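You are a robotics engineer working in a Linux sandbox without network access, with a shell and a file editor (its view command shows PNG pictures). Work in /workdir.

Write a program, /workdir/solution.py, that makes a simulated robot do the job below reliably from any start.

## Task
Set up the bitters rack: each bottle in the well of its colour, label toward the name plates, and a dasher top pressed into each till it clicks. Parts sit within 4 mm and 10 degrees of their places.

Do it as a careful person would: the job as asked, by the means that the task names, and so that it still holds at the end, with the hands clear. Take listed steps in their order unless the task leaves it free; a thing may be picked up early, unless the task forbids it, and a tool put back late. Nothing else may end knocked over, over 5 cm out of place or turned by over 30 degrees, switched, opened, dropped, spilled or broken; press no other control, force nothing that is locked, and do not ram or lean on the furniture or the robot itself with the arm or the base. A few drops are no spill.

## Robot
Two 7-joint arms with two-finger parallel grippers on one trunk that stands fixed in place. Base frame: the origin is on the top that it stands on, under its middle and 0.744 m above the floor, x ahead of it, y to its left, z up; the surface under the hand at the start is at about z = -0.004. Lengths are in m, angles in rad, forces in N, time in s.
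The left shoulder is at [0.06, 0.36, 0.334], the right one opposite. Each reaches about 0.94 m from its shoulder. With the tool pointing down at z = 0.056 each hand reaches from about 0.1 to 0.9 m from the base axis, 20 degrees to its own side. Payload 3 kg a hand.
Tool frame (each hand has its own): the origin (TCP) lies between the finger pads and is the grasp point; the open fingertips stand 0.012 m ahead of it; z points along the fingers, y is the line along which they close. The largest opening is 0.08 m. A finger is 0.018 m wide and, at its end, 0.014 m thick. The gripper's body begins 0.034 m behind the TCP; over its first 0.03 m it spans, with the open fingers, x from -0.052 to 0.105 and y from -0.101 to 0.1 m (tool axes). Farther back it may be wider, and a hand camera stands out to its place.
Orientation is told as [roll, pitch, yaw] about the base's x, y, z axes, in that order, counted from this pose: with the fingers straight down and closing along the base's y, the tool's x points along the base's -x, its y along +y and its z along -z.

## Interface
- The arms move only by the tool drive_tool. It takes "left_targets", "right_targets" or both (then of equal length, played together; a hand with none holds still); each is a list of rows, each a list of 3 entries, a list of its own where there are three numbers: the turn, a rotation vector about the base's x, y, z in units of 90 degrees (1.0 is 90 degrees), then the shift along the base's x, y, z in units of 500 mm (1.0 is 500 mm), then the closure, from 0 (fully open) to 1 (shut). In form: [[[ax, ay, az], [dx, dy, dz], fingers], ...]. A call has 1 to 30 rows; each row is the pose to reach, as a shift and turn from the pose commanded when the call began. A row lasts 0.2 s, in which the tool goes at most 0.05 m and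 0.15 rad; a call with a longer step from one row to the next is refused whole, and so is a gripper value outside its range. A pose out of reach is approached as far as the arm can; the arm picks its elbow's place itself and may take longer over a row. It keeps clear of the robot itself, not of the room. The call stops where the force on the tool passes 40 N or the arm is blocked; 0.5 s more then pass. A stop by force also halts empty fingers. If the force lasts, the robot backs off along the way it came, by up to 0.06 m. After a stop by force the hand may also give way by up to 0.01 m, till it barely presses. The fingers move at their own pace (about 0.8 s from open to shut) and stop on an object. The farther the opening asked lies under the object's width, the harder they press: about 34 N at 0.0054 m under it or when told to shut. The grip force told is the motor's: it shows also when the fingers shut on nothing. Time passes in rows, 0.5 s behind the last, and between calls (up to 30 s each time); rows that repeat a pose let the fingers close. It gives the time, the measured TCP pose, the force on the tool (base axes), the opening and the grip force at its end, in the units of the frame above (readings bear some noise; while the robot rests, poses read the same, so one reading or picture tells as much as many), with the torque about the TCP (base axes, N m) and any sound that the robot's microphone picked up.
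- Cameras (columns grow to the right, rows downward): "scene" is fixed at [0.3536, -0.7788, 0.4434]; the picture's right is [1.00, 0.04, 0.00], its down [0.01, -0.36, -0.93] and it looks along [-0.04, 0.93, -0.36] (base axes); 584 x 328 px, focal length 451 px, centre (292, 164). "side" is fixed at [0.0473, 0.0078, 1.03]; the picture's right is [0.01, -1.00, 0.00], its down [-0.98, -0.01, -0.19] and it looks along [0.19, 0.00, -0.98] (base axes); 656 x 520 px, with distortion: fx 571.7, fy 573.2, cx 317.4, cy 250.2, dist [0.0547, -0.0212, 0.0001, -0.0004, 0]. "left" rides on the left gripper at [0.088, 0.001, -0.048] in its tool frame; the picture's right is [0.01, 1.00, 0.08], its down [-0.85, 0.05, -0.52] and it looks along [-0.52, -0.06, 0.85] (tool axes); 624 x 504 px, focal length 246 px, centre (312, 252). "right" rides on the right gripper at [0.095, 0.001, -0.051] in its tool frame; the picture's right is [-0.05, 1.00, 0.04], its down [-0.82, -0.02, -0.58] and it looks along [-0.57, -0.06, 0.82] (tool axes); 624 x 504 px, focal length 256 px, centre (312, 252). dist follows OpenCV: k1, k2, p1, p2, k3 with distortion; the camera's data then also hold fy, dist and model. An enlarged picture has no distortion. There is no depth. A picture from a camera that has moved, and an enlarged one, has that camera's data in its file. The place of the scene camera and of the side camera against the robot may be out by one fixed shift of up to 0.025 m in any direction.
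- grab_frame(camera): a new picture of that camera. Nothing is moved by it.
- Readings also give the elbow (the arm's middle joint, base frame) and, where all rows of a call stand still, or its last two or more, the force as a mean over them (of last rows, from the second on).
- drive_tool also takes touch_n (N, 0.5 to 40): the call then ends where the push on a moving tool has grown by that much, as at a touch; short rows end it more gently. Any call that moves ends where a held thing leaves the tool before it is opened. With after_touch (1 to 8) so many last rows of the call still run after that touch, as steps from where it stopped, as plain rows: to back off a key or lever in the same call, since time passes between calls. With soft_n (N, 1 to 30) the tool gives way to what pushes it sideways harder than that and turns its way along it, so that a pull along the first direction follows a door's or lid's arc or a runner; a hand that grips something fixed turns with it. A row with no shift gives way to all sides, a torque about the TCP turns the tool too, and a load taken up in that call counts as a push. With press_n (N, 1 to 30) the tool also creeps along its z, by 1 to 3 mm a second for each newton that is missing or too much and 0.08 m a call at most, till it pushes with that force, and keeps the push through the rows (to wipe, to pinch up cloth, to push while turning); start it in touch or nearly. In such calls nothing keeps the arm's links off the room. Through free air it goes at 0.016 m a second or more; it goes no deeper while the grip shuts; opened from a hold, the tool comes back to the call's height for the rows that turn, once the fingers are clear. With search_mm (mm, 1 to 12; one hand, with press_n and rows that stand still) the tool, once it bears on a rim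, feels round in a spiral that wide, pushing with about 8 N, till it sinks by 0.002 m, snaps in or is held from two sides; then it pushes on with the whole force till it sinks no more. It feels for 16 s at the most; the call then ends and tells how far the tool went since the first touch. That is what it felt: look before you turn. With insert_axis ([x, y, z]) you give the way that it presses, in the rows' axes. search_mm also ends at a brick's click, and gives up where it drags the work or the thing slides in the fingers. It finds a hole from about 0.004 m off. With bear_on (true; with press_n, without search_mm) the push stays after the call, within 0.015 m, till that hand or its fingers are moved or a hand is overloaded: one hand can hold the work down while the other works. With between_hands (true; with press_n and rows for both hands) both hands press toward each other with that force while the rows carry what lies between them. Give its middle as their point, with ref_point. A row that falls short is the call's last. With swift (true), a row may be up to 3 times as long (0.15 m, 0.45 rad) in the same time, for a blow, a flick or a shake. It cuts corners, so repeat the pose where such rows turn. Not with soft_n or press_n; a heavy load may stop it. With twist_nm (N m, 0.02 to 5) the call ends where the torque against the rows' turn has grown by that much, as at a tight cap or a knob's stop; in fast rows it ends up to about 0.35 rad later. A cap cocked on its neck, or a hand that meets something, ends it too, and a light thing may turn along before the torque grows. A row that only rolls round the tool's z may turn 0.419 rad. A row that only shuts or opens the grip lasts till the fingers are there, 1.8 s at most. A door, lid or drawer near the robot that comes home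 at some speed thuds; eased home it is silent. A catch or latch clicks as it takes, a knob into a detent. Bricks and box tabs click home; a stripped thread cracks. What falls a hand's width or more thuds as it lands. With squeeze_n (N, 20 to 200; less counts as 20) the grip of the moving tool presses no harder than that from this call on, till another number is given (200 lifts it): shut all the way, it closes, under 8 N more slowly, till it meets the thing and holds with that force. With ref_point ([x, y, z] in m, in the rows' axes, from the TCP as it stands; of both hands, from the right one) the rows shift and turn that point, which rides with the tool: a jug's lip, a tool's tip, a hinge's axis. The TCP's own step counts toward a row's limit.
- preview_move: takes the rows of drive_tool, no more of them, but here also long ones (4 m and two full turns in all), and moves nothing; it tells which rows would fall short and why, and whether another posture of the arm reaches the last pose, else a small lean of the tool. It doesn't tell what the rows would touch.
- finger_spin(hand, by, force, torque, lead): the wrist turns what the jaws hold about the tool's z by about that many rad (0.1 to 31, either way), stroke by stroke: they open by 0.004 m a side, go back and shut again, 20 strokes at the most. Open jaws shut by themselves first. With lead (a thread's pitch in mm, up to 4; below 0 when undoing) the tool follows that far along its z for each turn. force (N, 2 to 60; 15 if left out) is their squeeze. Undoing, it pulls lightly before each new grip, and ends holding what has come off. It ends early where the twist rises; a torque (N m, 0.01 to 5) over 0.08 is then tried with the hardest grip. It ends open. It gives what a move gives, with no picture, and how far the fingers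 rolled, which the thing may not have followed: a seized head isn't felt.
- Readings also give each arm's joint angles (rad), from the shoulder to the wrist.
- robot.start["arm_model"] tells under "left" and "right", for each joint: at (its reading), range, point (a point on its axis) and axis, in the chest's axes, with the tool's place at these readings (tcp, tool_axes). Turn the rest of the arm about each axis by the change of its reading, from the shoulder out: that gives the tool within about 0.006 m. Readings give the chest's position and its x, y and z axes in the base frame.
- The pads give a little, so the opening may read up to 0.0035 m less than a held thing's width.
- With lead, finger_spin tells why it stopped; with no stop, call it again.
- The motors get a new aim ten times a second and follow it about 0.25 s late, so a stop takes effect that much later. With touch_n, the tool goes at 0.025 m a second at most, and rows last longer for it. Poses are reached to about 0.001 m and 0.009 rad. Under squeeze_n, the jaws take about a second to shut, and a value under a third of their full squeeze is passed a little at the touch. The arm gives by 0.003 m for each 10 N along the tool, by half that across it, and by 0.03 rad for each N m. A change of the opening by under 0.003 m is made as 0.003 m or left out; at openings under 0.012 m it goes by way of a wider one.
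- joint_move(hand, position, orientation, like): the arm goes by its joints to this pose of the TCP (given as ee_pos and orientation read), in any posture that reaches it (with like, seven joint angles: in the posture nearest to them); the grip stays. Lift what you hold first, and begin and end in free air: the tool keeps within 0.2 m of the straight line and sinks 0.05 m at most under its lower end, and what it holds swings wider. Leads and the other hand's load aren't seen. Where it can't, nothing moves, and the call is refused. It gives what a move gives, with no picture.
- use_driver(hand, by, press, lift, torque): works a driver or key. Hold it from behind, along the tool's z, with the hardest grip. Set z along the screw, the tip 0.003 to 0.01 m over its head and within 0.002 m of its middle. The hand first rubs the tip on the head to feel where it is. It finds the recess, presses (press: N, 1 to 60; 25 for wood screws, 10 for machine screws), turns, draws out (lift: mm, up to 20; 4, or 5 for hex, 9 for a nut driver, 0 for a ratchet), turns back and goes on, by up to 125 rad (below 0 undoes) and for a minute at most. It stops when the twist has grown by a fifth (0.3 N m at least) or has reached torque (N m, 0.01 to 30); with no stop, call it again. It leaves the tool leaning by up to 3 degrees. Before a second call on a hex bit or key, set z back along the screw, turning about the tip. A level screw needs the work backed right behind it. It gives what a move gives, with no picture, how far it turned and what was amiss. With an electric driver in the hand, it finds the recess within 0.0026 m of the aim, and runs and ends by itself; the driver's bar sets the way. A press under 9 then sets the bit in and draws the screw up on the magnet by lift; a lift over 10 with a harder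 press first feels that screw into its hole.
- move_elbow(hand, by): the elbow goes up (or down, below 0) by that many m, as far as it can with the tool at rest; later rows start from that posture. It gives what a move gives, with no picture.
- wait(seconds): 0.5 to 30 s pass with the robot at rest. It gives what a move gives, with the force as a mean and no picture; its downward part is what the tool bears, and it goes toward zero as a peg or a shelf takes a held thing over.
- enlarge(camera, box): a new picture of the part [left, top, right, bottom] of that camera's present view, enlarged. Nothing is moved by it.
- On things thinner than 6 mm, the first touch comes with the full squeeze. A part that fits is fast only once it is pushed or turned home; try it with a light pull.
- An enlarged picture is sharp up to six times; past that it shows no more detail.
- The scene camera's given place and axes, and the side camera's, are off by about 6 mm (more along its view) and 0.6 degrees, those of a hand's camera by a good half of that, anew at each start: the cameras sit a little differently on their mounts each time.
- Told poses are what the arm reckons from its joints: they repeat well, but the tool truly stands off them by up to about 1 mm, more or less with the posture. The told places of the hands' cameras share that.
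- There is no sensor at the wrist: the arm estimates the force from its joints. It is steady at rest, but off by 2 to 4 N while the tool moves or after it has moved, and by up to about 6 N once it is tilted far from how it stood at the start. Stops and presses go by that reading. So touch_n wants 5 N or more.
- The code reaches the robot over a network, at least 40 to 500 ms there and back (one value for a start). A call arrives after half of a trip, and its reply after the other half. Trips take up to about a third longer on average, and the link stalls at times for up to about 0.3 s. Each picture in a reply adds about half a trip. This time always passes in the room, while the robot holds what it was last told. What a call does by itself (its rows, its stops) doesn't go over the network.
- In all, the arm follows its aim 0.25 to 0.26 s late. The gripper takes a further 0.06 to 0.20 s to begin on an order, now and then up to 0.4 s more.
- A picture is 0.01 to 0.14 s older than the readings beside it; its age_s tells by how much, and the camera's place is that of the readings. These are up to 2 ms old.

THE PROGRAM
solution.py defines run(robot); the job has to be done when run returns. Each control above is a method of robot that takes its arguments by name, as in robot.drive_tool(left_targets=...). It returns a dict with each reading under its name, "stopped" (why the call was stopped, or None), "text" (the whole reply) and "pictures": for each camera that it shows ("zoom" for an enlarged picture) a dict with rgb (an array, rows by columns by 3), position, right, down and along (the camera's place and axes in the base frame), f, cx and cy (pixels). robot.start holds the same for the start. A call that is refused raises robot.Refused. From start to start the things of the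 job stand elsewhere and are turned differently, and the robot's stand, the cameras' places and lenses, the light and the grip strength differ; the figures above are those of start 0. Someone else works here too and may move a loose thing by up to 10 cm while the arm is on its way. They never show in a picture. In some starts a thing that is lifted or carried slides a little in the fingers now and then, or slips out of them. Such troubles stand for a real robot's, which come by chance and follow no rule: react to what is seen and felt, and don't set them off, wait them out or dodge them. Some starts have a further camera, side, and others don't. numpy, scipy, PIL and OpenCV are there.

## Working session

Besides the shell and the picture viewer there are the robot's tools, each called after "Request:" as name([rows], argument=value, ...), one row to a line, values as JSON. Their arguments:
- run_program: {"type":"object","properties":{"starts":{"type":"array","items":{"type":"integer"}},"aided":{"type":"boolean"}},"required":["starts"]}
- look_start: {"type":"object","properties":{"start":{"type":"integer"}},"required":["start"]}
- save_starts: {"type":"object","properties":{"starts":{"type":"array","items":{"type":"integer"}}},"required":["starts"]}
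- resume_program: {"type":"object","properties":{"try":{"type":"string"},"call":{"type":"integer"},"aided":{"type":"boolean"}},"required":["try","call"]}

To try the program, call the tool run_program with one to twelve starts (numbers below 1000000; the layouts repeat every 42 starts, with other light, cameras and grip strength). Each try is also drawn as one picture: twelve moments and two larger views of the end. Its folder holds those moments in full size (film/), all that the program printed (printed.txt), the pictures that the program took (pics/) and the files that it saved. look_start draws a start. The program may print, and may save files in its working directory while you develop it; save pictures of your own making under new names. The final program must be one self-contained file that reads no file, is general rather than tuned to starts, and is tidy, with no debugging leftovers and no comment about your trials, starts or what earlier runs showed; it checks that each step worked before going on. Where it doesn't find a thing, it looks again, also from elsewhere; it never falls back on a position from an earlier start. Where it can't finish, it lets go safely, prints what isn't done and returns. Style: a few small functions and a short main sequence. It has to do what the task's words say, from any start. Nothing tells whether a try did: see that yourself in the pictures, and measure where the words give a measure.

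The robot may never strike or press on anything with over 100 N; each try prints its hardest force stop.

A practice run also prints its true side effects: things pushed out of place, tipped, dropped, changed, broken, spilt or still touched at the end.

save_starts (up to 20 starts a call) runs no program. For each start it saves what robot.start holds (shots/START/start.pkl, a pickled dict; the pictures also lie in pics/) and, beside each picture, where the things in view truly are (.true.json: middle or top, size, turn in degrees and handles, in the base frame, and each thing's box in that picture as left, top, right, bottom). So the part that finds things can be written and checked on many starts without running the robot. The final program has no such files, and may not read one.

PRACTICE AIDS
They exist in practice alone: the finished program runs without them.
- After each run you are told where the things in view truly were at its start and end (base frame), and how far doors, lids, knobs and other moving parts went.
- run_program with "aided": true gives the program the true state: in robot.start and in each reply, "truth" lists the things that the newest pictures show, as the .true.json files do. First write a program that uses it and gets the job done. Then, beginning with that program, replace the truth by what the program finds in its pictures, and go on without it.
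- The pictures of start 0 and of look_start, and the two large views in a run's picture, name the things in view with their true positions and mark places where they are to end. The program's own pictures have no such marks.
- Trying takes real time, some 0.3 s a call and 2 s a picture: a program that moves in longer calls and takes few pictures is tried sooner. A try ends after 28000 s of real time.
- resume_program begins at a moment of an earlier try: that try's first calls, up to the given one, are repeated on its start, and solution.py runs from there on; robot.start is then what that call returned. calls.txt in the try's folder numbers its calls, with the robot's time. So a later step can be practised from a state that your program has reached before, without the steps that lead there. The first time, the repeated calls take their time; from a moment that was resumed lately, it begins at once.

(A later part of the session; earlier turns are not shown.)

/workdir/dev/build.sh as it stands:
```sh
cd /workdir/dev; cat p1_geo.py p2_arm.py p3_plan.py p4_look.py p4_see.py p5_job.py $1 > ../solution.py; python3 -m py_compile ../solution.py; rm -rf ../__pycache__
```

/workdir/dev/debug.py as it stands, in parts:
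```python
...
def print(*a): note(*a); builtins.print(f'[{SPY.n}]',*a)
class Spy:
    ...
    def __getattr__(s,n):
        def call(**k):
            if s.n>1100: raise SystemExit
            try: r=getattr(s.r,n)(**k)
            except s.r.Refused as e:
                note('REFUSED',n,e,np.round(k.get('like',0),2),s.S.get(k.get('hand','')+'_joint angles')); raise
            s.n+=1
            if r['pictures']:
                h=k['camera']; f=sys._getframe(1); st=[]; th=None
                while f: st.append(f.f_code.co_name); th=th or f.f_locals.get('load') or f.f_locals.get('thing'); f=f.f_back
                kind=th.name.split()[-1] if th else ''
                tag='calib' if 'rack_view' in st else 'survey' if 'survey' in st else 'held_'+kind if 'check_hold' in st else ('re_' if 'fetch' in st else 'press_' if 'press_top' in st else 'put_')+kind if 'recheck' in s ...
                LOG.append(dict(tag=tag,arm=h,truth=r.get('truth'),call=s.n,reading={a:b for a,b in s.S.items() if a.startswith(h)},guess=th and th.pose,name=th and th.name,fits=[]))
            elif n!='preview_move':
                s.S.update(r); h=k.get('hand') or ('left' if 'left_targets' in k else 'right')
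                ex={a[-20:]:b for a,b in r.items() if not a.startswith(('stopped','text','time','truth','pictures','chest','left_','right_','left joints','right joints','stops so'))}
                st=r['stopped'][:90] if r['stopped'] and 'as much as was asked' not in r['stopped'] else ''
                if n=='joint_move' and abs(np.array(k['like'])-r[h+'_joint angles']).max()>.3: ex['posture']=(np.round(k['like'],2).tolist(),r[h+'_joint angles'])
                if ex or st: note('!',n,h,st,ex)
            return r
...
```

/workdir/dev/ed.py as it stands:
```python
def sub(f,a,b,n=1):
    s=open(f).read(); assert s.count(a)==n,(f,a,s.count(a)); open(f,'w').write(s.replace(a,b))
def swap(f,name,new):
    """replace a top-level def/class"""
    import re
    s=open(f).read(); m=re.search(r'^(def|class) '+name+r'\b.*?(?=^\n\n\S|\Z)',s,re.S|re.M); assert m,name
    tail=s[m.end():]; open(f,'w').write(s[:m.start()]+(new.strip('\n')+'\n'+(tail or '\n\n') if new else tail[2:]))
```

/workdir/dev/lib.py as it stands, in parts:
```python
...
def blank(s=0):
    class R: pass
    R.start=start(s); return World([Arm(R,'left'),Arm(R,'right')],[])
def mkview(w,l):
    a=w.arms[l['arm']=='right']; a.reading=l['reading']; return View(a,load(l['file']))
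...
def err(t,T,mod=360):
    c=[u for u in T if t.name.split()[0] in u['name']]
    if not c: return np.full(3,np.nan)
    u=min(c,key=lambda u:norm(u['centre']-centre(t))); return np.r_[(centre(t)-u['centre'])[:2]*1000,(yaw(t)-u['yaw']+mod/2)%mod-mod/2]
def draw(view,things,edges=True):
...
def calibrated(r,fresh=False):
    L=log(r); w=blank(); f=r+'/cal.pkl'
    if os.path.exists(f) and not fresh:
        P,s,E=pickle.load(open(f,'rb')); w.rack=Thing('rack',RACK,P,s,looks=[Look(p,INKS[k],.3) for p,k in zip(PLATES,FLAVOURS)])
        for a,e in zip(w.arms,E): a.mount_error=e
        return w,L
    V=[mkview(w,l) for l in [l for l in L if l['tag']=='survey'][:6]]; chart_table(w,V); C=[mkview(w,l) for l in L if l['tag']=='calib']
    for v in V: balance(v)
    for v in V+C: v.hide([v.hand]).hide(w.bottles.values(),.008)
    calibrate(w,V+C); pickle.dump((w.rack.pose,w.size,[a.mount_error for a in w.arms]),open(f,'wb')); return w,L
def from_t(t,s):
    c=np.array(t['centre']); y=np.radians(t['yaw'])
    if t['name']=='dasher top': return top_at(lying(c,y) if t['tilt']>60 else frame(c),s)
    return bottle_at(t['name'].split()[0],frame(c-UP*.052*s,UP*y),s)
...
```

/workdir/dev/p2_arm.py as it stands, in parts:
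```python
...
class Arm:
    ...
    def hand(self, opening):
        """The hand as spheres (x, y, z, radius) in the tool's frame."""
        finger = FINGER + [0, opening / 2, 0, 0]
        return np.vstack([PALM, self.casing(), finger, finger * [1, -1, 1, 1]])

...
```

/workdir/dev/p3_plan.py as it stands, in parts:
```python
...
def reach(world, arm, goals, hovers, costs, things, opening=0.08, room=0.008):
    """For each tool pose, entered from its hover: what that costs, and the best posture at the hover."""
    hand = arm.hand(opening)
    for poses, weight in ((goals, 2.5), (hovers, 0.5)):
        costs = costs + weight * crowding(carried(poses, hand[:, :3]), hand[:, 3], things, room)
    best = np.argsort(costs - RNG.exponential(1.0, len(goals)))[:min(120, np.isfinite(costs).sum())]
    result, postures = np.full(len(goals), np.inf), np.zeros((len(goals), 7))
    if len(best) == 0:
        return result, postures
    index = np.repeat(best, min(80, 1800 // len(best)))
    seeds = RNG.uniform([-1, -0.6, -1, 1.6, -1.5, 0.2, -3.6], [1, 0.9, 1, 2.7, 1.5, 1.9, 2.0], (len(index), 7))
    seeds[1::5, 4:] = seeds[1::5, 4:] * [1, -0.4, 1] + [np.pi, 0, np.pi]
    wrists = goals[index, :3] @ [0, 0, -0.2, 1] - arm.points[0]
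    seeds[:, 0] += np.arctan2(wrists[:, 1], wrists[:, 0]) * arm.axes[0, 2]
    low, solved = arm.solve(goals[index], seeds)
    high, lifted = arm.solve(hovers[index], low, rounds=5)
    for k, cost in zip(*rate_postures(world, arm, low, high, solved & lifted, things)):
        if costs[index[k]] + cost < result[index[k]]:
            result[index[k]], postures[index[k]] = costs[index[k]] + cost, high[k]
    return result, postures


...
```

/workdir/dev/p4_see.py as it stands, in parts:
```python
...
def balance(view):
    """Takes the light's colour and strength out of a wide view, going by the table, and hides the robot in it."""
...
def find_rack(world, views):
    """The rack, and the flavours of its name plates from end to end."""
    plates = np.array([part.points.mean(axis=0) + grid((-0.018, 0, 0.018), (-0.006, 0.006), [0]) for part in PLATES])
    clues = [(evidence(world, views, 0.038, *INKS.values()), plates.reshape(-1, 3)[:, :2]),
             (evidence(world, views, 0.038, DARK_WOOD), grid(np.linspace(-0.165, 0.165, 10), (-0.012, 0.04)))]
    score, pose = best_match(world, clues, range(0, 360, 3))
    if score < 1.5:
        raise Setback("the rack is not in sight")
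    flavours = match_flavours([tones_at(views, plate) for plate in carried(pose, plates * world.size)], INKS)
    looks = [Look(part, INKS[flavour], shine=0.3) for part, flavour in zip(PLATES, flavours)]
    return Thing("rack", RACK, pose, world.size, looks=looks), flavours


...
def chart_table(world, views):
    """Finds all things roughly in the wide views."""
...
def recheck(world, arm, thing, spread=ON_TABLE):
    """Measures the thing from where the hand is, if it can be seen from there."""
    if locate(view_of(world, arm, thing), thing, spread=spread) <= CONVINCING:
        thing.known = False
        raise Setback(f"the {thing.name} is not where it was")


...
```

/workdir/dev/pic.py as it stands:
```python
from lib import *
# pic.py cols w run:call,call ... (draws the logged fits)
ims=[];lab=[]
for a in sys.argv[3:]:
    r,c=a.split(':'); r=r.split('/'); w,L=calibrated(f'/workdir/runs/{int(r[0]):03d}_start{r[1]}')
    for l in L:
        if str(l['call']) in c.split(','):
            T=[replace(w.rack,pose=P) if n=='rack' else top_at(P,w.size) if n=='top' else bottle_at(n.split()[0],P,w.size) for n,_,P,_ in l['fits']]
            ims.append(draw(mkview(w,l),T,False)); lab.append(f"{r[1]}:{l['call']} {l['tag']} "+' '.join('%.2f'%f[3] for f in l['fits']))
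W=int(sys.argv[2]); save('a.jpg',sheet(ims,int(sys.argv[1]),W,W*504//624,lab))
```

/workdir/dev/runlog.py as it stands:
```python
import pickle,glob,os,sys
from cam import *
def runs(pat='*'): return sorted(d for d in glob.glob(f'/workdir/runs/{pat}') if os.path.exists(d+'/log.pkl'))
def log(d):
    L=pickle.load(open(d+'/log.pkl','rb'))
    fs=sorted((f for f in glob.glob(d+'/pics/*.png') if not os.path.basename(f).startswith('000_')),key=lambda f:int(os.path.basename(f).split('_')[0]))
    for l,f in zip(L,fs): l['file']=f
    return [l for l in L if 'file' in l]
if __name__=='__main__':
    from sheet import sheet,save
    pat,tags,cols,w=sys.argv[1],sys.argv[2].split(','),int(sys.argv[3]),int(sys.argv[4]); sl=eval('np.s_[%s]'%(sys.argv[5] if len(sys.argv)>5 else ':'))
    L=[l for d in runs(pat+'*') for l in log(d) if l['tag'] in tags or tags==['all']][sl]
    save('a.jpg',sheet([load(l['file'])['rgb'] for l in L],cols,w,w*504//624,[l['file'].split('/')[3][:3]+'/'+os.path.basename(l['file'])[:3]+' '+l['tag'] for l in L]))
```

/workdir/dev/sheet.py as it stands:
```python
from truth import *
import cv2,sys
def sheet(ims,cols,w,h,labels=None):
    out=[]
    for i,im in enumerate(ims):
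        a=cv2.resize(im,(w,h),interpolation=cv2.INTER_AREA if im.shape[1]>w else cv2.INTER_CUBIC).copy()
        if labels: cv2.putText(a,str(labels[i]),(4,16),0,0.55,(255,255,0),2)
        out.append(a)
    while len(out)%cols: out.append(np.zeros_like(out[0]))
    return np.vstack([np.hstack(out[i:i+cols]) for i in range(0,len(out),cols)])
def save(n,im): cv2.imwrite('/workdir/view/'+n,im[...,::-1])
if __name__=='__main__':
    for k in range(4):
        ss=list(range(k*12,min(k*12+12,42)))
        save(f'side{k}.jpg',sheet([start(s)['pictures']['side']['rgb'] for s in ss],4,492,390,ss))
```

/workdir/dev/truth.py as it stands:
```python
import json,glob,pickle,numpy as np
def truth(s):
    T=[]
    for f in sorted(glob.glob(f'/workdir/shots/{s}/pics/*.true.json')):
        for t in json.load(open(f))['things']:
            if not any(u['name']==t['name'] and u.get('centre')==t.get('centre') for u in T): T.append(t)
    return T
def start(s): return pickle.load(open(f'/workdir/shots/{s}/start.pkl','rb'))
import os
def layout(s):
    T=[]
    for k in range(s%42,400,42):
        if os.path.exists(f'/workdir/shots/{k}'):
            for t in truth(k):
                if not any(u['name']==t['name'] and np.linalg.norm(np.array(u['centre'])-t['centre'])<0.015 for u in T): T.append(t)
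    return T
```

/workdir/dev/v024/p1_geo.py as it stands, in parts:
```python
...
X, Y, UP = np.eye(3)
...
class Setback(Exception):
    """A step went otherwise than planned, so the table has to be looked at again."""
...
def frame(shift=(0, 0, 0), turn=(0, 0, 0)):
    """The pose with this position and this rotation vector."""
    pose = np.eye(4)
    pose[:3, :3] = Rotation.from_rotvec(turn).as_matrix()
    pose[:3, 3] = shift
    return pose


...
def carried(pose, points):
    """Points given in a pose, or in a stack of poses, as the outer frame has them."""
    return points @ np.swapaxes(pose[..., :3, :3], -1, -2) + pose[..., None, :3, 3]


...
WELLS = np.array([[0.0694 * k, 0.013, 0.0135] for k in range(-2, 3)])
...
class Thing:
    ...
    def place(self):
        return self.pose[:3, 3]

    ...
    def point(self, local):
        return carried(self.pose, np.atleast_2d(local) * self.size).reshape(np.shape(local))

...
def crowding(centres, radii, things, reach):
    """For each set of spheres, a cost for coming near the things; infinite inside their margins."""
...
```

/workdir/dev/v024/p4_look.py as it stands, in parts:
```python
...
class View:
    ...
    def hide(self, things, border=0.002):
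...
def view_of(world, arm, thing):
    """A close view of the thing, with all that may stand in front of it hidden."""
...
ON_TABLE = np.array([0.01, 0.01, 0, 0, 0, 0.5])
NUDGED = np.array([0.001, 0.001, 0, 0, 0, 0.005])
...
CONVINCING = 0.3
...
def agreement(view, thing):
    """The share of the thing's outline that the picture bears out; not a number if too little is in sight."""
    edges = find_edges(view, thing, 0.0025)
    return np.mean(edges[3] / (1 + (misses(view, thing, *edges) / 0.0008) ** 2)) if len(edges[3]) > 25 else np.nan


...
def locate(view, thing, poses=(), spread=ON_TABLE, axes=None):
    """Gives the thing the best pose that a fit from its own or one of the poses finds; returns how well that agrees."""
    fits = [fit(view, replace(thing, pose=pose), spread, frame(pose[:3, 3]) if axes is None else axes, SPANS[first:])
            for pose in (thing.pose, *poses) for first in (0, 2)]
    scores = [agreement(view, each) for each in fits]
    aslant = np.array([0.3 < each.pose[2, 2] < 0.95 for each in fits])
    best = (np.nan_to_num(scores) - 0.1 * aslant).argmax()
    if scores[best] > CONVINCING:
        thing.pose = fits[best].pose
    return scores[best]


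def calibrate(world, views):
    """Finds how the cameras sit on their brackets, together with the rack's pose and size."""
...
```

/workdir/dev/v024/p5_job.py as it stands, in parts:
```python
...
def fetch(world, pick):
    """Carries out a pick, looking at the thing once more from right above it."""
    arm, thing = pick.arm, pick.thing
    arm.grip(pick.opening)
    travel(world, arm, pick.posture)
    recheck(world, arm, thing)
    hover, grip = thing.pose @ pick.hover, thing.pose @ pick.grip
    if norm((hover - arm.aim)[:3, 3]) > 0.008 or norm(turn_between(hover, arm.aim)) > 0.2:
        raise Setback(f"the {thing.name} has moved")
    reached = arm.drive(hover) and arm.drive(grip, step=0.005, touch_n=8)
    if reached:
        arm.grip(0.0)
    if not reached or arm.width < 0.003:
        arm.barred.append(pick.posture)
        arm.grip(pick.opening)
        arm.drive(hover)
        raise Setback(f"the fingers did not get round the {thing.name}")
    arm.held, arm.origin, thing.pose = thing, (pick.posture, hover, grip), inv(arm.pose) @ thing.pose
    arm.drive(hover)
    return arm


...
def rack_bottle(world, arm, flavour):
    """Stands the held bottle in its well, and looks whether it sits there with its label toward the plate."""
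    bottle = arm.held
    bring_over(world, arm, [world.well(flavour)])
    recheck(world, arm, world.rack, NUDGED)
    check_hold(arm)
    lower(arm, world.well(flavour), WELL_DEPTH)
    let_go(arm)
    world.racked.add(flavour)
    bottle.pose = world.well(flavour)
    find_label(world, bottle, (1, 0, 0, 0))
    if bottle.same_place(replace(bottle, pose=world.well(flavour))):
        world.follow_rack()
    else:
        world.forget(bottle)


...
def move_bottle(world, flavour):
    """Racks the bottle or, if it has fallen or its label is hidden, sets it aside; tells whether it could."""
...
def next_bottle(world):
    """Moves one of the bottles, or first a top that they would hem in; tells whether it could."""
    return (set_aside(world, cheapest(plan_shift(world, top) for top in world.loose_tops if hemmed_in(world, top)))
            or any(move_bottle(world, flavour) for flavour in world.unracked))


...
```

View /workdir/view/a.jpg

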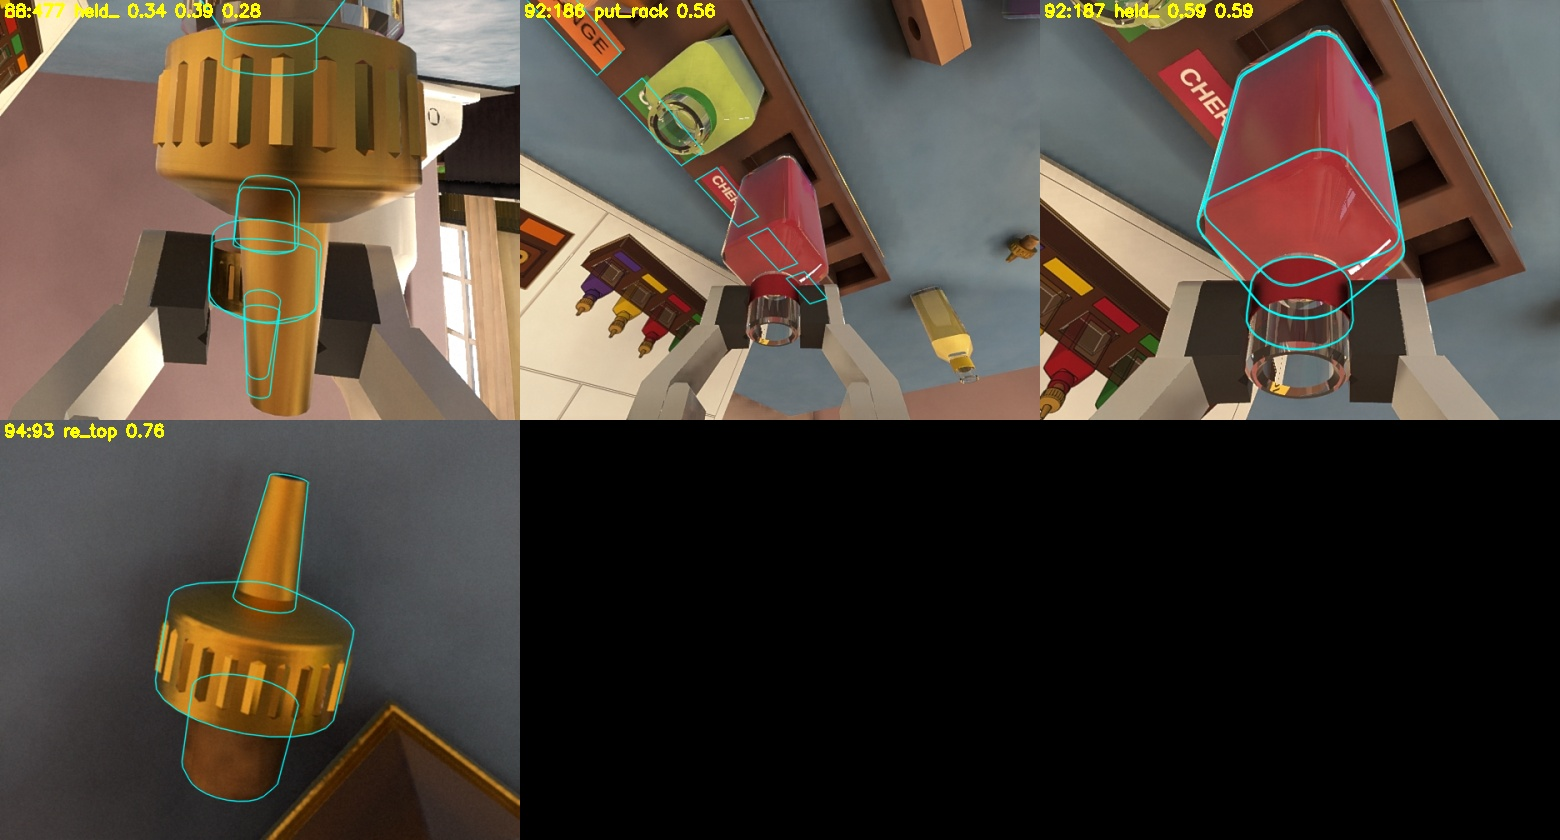

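```bash
cd /workdir/dev; grep "locate put_rack" ../runs/02[0-4]_*/events.txt | awk '$5<0.86' | cut -c9-; grep -h "locate put_rack" ../runs/02[0-4]_*/events.txt | wc -l; grep -h "first touch" ../runs/02[0-4]_*/events.txt | wc -l; cat > w5.py <<'E'
from lib import *
w,L=calibrated('/workdir/runs/024_start92'); l=[l for l in L if l['call']==186][0]
v=mkview(w,l); B=[from_t(t,w.size) for t in l['truth'] if 'bottle' in t['name']]; v.hide([v.hand]+B)
ims=[]
for P in (l['fits'][0][1],l['fits'][0][2]):
    t=replace(w.rack,pose=P); print(agreement(v,t),err(t,l['truth'])); ims.append(cv2.resize(draw(v,[t])[:300,:372],None,fx=2,fy=2))
save('a.jpg',sheet(ims,2,744,600,['','']))
E
python3 w5.py
```

```text
020_start13/events.txt:[207] locate put_rack rack 0.72 [-2.1  1.3  0. ] [0.  0.  0.4]
020_start15/events.txt:[100] locate put_rack rack 0.81 [-3.2  0.8  0. ] [0.  0.  0.7]
020_start16/events.txt:[106] locate put_rack rack 0.84 [-0.6 -1.1  0. ] [0. 0. 0.]
020_start17/events.txt:[167] locate put_rack rack 0.75 [-0.8  0.2  0. ] [0.  0.  0.2]
021_start21/events.txt:[79] locate put_rack rack 0.84 [ 0.2 -0.3  0. ] [ 0.   0.  -0.1]
021_start21/events.txt:[113] locate put_rack rack 0.66 [-0.6  1.2  0. ] [0. 0. 0.]
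021_start21/events.txt:[149] locate put_rack rack 0.85 [ 0.2 -1.2  0. ] [0. 0. 0.]
021_start22/events.txt:[259] locate put_rack rack 0.85 [ 0.1 -0.2  0. ] [ 0.  0. -0.]
021_start24/events.txt:[178] locate put_rack rack 0.82 [0.1 0.  0. ] [0. 0. 0.]
021_start26/events.txt:[207] locate put_rack rack 0.74 [0.7 0.2 0. ] [0. 0. 0.]
021_start26/events.txt:[245] locate put_rack rack 0.82 [-0.7  0.2  0. ] [0.  0.  0.1]
021_start27/events.txt:[90] locate put_rack rack 0.74 [-0.3 -0.5  0. ] [0.  0.  0.1]
021_start27/events.txt:[131] locate put_rack rack 0.79 [0.5 0.9 0. ] [ 0.   0.  -0.2]
021_start27/events.txt:[171] locate put_rack rack 0.85 [-0.6 -0.6  0. ] [ 0.   0.  -0.4]
021_start28/events.txt:[187] locate put_rack rack 0.70 [0.2 0.6 0. ] [0. 0. 0.]
021_start28/events.txt:[219] locate put_rack rack 0.84 [-0.1 -1.   0. ] [0.  0.  0.1]
021_start28/events.txt:[247] locate put_rack rack 0.81 [0.7 0.3 0. ] [ 0.   0.  -0.1]
021_start29/events.txt:[83] locate put_rack rack 0.67 [-2.5  0.1  0. ] [0.  0.  0.4]
021_start30/events.txt:[409] locate put_rack rack 0.85 [-0.4  1.1  0. ] [ 0.   0.  -0.1]
021_start32/events.txt:[76] locate put_rack rack 0.65 [-3.  -0.3  0. ] [0.  0.  0.5]
022_start24/events.txt:[92] locate put_rack rack 0.82 [1.  0.6 0. ] [ 0.  0. -0.]
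022_start33/events.txt:[83] locate put_rack rack 0.64 [-0.   0.1  0. ] [ 0.  0. -0.]
022_start33/events.txt:[135] locate put_rack rack 0.84 [-0.2  0.4  0. ] [ 0.   0.  -0.1]
022_start34/events.txt:[83] locate put_rack rack 0.85 [0.3 0.7 0. ] [ 0.   0.  -0.1]
022_start34/events.txt:[212] locate put_rack rack 0.82 [ 0.1 -0.6  0. ] [0.  0.  0.1]
022_start35/events.txt:[84] locate put_rack rack 0.78 [0.2 0.3 0. ] [0.  0.  0.1]
022_start35/events.txt:[145] locate put_rack rack 0.79 [ 0.6 -0.2  0. ] [ 0.   0.  -0.2]
022_start35/events.txt:[213] locate put_rack rack 0.85 [ 0.8 -0.4  0. ] [0.  0.  0.2]
022_start36/events.txt:[210] locate put_rack rack 0.85 [-0.2  0.2  0. ] [ 0.   0.  -0.1]
022_start37/events.txt:[125] locate put_rack rack 0.68 [-2.3  1.2  0. ] [0.  0.  0.8]
022_start39/events.txt:[108] locate put_rack rack 0.74 [-0.4  0.   0. ] [ 0.  0. -0.]
022_start39/events.txt:[147] locate put_rack rack 0.80 [-0.4 -0.7  0. ] [0. 0. 0.]
022_start39/events.txt:[174] locate put_rack rack 0.85 [0.2 0.4 0. ] [ 0.   0.  -0.1]
022_start40/events.txt:[98] locate put_rack rack 0.81 [-0.5 -0.6  0. ] [ 0.   0.  -0.1]
022_start41/events.txt:[84] locate put_rack rack 0.58 [-4.2  1.6  0. ] [0.  0.  0.5]
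024_start86/events.txt:[277] locate put_rack rack 0.77 [-3.   0.6  0. ] [ 0.   0.  -0.3]
024_start86/events.txt:[308] locate put_rack rack 0.82 [0.  1.9 0. ] [0.  0.  0.2]
024_start87/events.txt:[82] locate put_rack rack 0.77 [ 0.2 -0.5  0. ] [0. 0. 0.]
024_start87/events.txt:[170] locate put_rack rack 0.84 [-0.5  0.7  0. ] [ 0.  0. -0.]
024_start87/events.txt:[201] locate put_rack rack 0.85 [ 0.1 -0.1  0. ] [ 0.   0.  -0.1]
024_start89/events.txt:[79] locate put_rack rack 0.85 [-1.   1.2  0. ] [ 0.   0.  -0.1]
024_start89/events.txt:[148] locate put_rack rack 0.83 [0.5 0.  0. ] [ 0.  0. -0.]
024_start90/events.txt:[213] locate put_rack rack 0.84 [1.7 0.3 0. ] [ 0.  0. -0.]
024_start91/events.txt:[83] locate put_rack rack 0.84 [-0.6 -0.4  0. ] [ 0.   0.  -0.1]
024_start91/events.txt:[139] locate put_rack rack 0.81 [ 0.3 -0.9  0. ] [0. 0. 0.]
024_start91/events.txt:[200] locate put_rack rack 0.82 [ 0.2 -1.7  0. ] [0.  0.  0.2]
024_start92/events.txt:[186] locate put_rack rack 0.56 [ 4.  -1.5  0. ] [ 0.   0.  -0.1]
024_start97/events.txt:[160] locate put_rack rack 0.82 [-0.5  0.6  0. ] [ 0.  0. -0.]
024_start97/events.txt:[193] locate put_rack rack 0.65 [-1.3 -0.3  0. ] [0.  0.  0.9]
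024_start97/events.txt:[236] locate put_rack rack 0.80 [1.2 0.4 0. ] [ 0.   0.  -0.9]
220
28
0.9225932069051134 [ 0.55 -0.24  0.2 ]
0.60950847506887 [ 4.6  -1.79  0.12]
```

View /workdir/view/a.jpg

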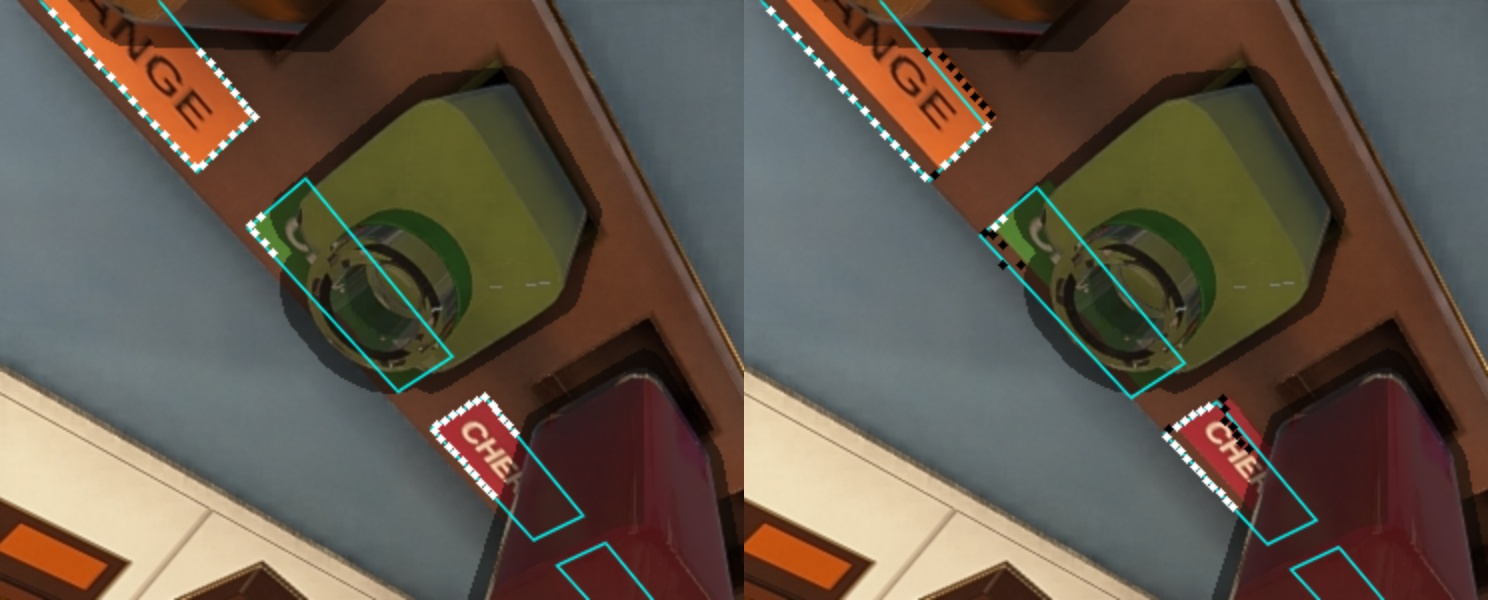

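```bash
cd /workdir/dev; python3 - <<'E'
from ed import *
sub('p4_look.py','for first in (0, 2)]','for first in (0, 2, 4)]')
sub('p5_job.py','''    recheck(world, arm, thing)
''','''    recheck(world, arm, thing)
''')
swap('p4_see.py','recheck','''def recheck(world, arm, thing):
    """Measures the thing from where the hand is, if it can be seen from there. What lies may have rolled."""
    if locate(view_of(world, arm, thing), thing, spread=NUDGED if thing.upright else ON_TABLE) <= CONVINCING:
        thing.known = False
        raise Setback(f"the {thing.name} is not where it was")
''')
sub('p5_job.py',', NUDGED)',')',4)
sub('p5_job.py','''            or any(move_bottle(world, flavour) for flavour in world.unracked))''','''            or any(move_bottle(world, flavour) for flavour in np.roll(world.unracked, -world.setbacks).tolist()))''')
sub('p3_plan.py','''    hand = arm.hand(opening)
    for poses''','''    hand, sight = arm.hand(opening), np.linspace(0.4, 0.9, 6)[:, None] * arm.mount[:3, 3]
    costs = costs + np.minimum(crowding(carried(goals, sight), 0.003, things, 0.003), 3)
    for poses''')
sub('debug.py',"""                if n=='joint_move' and""","""                if r['stopped'] and not st and 'fetch' in [sys._getframe(i).f_code.co_name for i in range(1,5)]: st='TOUCH '+r['stopped'][:20]+str((len(k[h+'_targets']),r[h+'_ee_pos'],r[h+'_contact_force']))
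                if n=='joint_move' and""")
E
cat > w6.py <<'E'
from lib import *
R=[]
for r in sum((runs(p+'*') for p in sys.argv[1].split(',')),[]):
    w,L=calibrated(r); P=w.rack.pose
    for l in L:
        if l['tag']!='put_rack': continue
        v=mkview(w,l); v.hide([v.hand]+[from_t(t,w.size) for t in l['truth'] if 'bottle' in t['name']])
        s=locate(v,w.rack,spread=NUDGED); o=replace(w.rack,pose=l['fits'][0][2]); 
        u=[t for t in l['truth'] if 'rack' in t['name']][0]; T=frame([*u['centre'][:2],0],UP*np.radians(u['yaw']))
        k=norm(w.rack.point(WELLS)[:,:2]-v.hand.place[:2],axis=1).argmin(); c=replace(w.rack,pose=P)
        row=[s]+[norm((t.point(WELLS)-c.point(WELLS))[k,:2])*1000 for t in (w.rack,o)]
        R.append(row)
        if row[1]>2 or s<.7: print(r[-11:],l['call'],np.array(row))
R=np.array(R); print(len(R),np.nanmean(R,0),np.nanmax(R,0),(R>2).sum(0))
E
export OMP_NUM_THREADS=1; (timeout 560 python3 w6.py 024,020 > /tmp/a0 2>&1 & timeout 560 python3 w6.py 022,021 > /tmp/a1 2>&1; wait); cat /tmp/a0 /tmp/a1; cat e6.py | head -30
```

```text
024_start86 154 [0.92 2.73 2.73]
024_start86 308 [0.83 2.24 2.23]
020_start15 100 [0.67 2.48 2.43]
020_start17 167 [0.69 1.05 0.84]
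99 [0.88 0.73 0.81] [0.98 2.73 4.58] [0 3 5]
022_start33 83 [0.66 0.1  0.1 ]
022_start38 215 [0.97 2.08 2.08]
021_start21 113 [0.65 0.96 0.89]
021_start28 187 [0.7  0.78 0.61]
021_start29 83 [0.65 3.47 3.48]
021_start32 76 [0.54 4.27 4.27]
121 [0.89 0.59 0.67] [0.98 4.27 5.75] [0 3 5]
from lib import *
# errors (estimate - truth) at held_top views, in (depth along view, across, up)
for r in sum((runs(p+'*') for p in sys.argv[1].split(',')),[]):
    L=pickle.load(open(r+'/log.pkl','rb')); w=blank()
    for l in L:
        if l['tag']!='held_top' or 'bottle' not in l['fits'][-1][0]: continue
        a=w.arms[l['arm']=='right']; a.reading=l['reading']; d=-a.pose[:3,0]*[1,1,0]; d/=norm(d); A=np.array([d,np.cross(UP,d),UP])
        t0,t1=l['fits'][0][1],l['fits'][-2][2]; n,b0,b1,_=l['fits'][-1]
        ut=central(None,l['truth'],'dasher top',t1[:3,3]); ub=[u for u in l['truth'] if n.split()[0] in u['name']]
        if not ut or not ub: print('-'); continue
        ub=ub[0]; s=ub['size'][2]/.104 if 0 else 1
        e=lambda P,u,z:A@(P[:3]@[0,0,z,1]-u['centre'])*1000
        print(r[-10:],l['call'],l['arm'][0],'t%.0f'%np.degrees(np.arccos(-a.pose[2,2])),'top',e(t0,ut,0).round(1),e(t1,ut,0).round(1),'tilt',ut['tilt'],'bot',e(b0,ub,.052).round(1),e(b1,ub,.052).round(1),'rel0 %.1f rel %.1f %.1f'%((e(t0,ut,0)-e(b0,ub,.052))[0],*(e(t1,ut,0)-e(b1,ub,.052))[:2]))
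```

```bash
cd /workdir/dev; python3 pic.py 3 520 21/29:83 21/32:76 20/15:100
```

```text
(no output)
```

View /workdir/view/a.jpg

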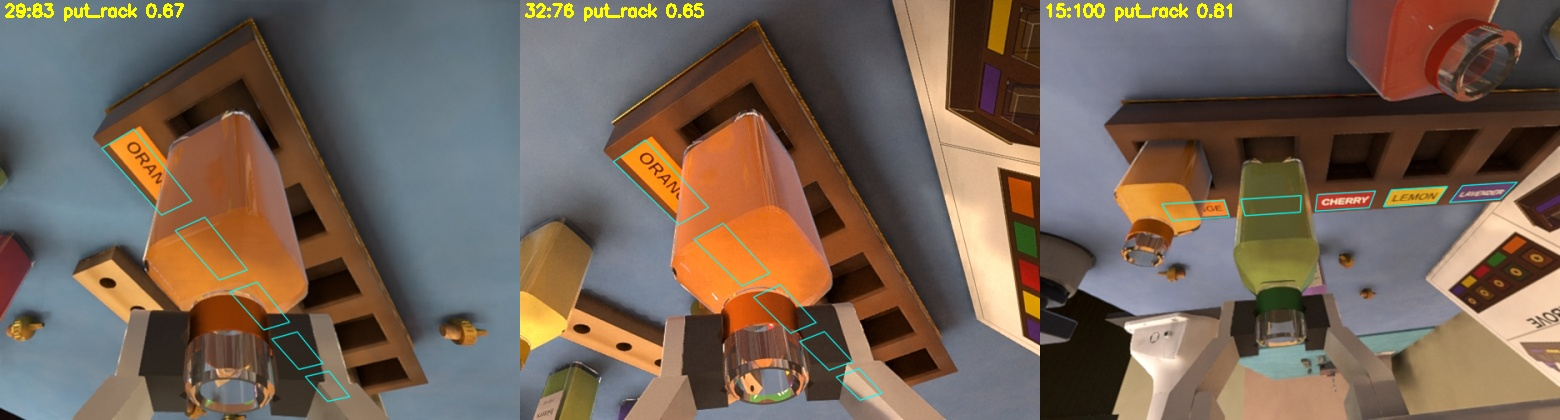

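```bash
cd /workdir/dev; sed -i 's/P=w.rack.pose$/P=w.rack.pose; w.rack.looks=[replace(k,shine=float(sys.argv[2])) for k in w.rack.looks]/' w6.py; export OMP_NUM_THREADS=1; (timeout 560 python3 w6.py 024,020,021,022 0.6 > /tmp/a0 2>&1 & timeout 560 python3 w6.py 024,020,021,022 1.0 > /tmp/a1 2>&1; wait); cat /tmp/a0 /tmp/a1; cat e3.py
```

```text
024_start86 154 [0.89 2.74 2.73]
024_start86 308 [0.86 2.18 2.23]
020_start15 100 [0.83 2.16 2.43]
021_start29 83 [0.68 3.47 3.48]
022_start38 215 [0.96 2.08 2.08]
220 [0.9  0.63 0.73] [0.98 3.47 5.75] [ 0  5 10]
024_start86 154 [0.86 2.72 2.73]
024_start86 308 [0.87 2.1  2.23]
020_start15 100 [0.89 2.24 2.43]
022_start38 215 [0.94 2.08 2.08]
022_start41 195 [0.68 0.78 0.83]
220 [0.89 0.61 0.73] [0.98 2.72 5.75] [ 0  4 10]
from lib import *
for r in sum((runs(p+'*') for p in sys.argv[1].split(',')),[]):
    w,L=calibrated(r,len(sys.argv)>2); T=sum((l['truth'] for l in L[:14]),[]); u=[u for u in T if 'rack' in u['name']][0]; b=[u for u in T if 'bottle' in u['name']][0]
    s=u['size'][0]/.35
    print(r[-7:],err(w.rack,T),'z %.1f %.1f'%((w.height-u['foot_top_z'][0])*1000,(w.height-b['centre'][2]+.052*s)*1000),'s %.4f'%(w.size/s),np.array(u['foot_top_z'])*1000,np.array(u['size'])/s*1000,np.array(b['size'])/s*1000,[(a.mount_error*1000).ravel().round(0).astype(int).tolist() for a in w.arms])
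```

```bash
cd /workdir/dev; cat > w7.py <<'E'
from lib import *
R=[]
for r in sum((runs(p+'*') for p in sys.argv[1].split(',')),[]):
    L=log(r); w=blank(); T=sum((l['truth'] for l in L[:14]),[]); u=[u for u in T if 'rack' in u['name']][0]; b=[u for u in T if 'bottle' in u['name']][0]; s=u['size'][0]/.35
    V=[mkview(w,l) for l in [l for l in L if l['tag']=='survey'][:6]]; chart_table(w,V); C=[mkview(w,l) for l in L if l['tag']=='calib']
    for v in V: balance(v)
    for v in V+C: v.hide([v.hand]).hide(w.bottles.values(),.008)
    r0=w.rack; row=[]
    for sh in (.3,.9):
        w.rack=replace(r0,looks=[replace(k,shine=sh) for k in r0.looks])
        for a in w.arms: a.mount_error=np.zeros((2,3))
        calibrate(w,V+C); row+=[*err(w.rack,T),(w.height-b['centre'][2]+.052*s)*1000,(w.size/s-1)*1000]
    print(r[-7:],np.array(row).reshape(2,5).round(1).tolist(),flush=True); R.append(row)
R=np.array(R); print(R.mean(0),R.std(0))
E
export OMP_NUM_THREADS=1; (timeout 560 python3 w7.py 024 > /tmp/a0 2>&1 & timeout 560 python3 w7.py 022 > /tmp/a1 2>&1; wait); cat /tmp/a0 /tmp/a1
```

```text
tart108 [[0.7, -0.2, -0.4, -0.3, -2.2], [0.7, -0.2, -0.4, -0.3, -2.8]]
start85 [[1.2, -0.2, 0.3, -0.5, -3.1], [1.2, -0.2, 0.3, -0.5, -3.7]]
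start86 [[-0.6, 0.3, 0.3, 1.4, -4.0], [-0.7, 0.4, 0.3, 1.2, -2.1]]
start87 [[0.6, -0.1, -0.2, 0.5, 0.3], [0.5, -0.1, -0.2, 0.6, -0.8]]
start88 [[-0.1, 0.6, 0.0, -0.2, -1.8], [-0.1, 0.6, 0.0, -0.1, -1.9]]
start89 [[-0.0, -0.8, 0.3, 0.7, 3.3], [-0.0, -0.7, 0.3, 0.8, 1.4]]
start90 [[0.3, 0.0, 0.6, -0.6, 0.8], [0.4, -0.1, 0.6, -0.7, 0.2]]
start91 [[0.7, 0.0, 0.4, -0.3, -3.0], [0.7, 0.0, 0.4, -0.3, -3.3]]
start92 [[0.3, -0.2, 0.3, 0.2, -2.0], [0.3, -0.2, 0.3, 0.2, -2.3]]
start94 [[0.2, -0.3, -0.1, 1.0, -1.2], [0.1, -0.3, -0.2, 1.0, -1.9]]
start95 [[-0.6, -0.1, -0.2, -0.1, -0.6], [-0.6, -0.1, -0.2, -0.0, -1.0]]
start97 [[-0.3, 0.0, 0.1, 0.4, -2.0], [-0.4, 0.0, 0.1, 0.3, -2.4]]
[ 0.2  -0.08  0.11  0.19 -1.29  0.19 -0.08  0.09  0.18 -1.7 ] [0.53 0.31 0.29 0.61 1.91 0.54 0.31 0.28 0.59 1.4 ]
start17 [[0.8, 0.8, -0.2, 0.5, -3.3], [0.8, 0.8, -0.2, 0.5, -3.4]]
start24 [[0.5, -0.5, -0.5, 0.1, -3.9], [0.5, -0.6, -0.5, 0.0, -4.1]]
start30 [[-0.2, -0.7, -0.1, -0.0, -0.9], [-0.2, -0.7, -0.1, 0.0, -1.2]]
start33 [[0.5, -0.0, 0.1, -0.4, -2.3], [0.5, -0.0, 0.1, -0.3, -2.4]]
start34 [[0.1, -0.1, -0.5, 0.2, -0.1], [0.1, -0.1, -0.5, 0.3, -0.8]]
start35 [[-0.5, -0.5, -0.2, 1.0, 0.0], [-0.5, -0.5, -0.3, 1.1, -1.0]]
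start36 [[-0.6, -0.1, 0.2, -0.0, -0.8], [-0.6, -0.1, 0.2, -0.0, -1.2]]
start37 [[0.4, 0.5, 0.3, -0.7, -0.8], [0.4, 0.5, 0.3, -0.7, -1.3]]
start38 [[-0.5, -0.1, 0.5, -1.1, -2.5], [-0.5, -0.1, 0.4, -1.1, -3.3]]
start39 [[-0.1, 0.4, -0.2, -0.2, 0.0], [-0.1, 0.4, -0.2, -0.1, -0.6]]
start40 [[-0.1, -0.5, -0.3, -0.9, -0.7], [-0.1, -0.4, -0.3, -0.8, -1.2]]
start41 [[-0.3, -0.1, 0.4, 0.0, -3.4], [-0.4, -0.1, 0.4, -0.0, -4.1]]
[ 0.01 -0.09 -0.03 -0.12 -1.57  0.   -0.09 -0.05 -0.09 -2.06] [0.45 0.44 0.32 0.55 1.38 0.45 0.44 0.33 0.56 1.26]
```

```bash
cd /workdir/dev; python3 - <<'E'
from ed import *
sub('p4_see.py','shine=0.3) for part, flavour','shine=0.9) for part, flavour')
sub('lib.py','INKS[k],.3)','INKS[k],.9)')
E
OMP_NUM_THREADS=1 python3 w3.py 022_start17 0; sh build.sh debug.py; awk 'length>120' p?_*.py
```

```text
022_start17 9 n 5 maxerr 5 swap [0.56] tops 5 5.0s []
```

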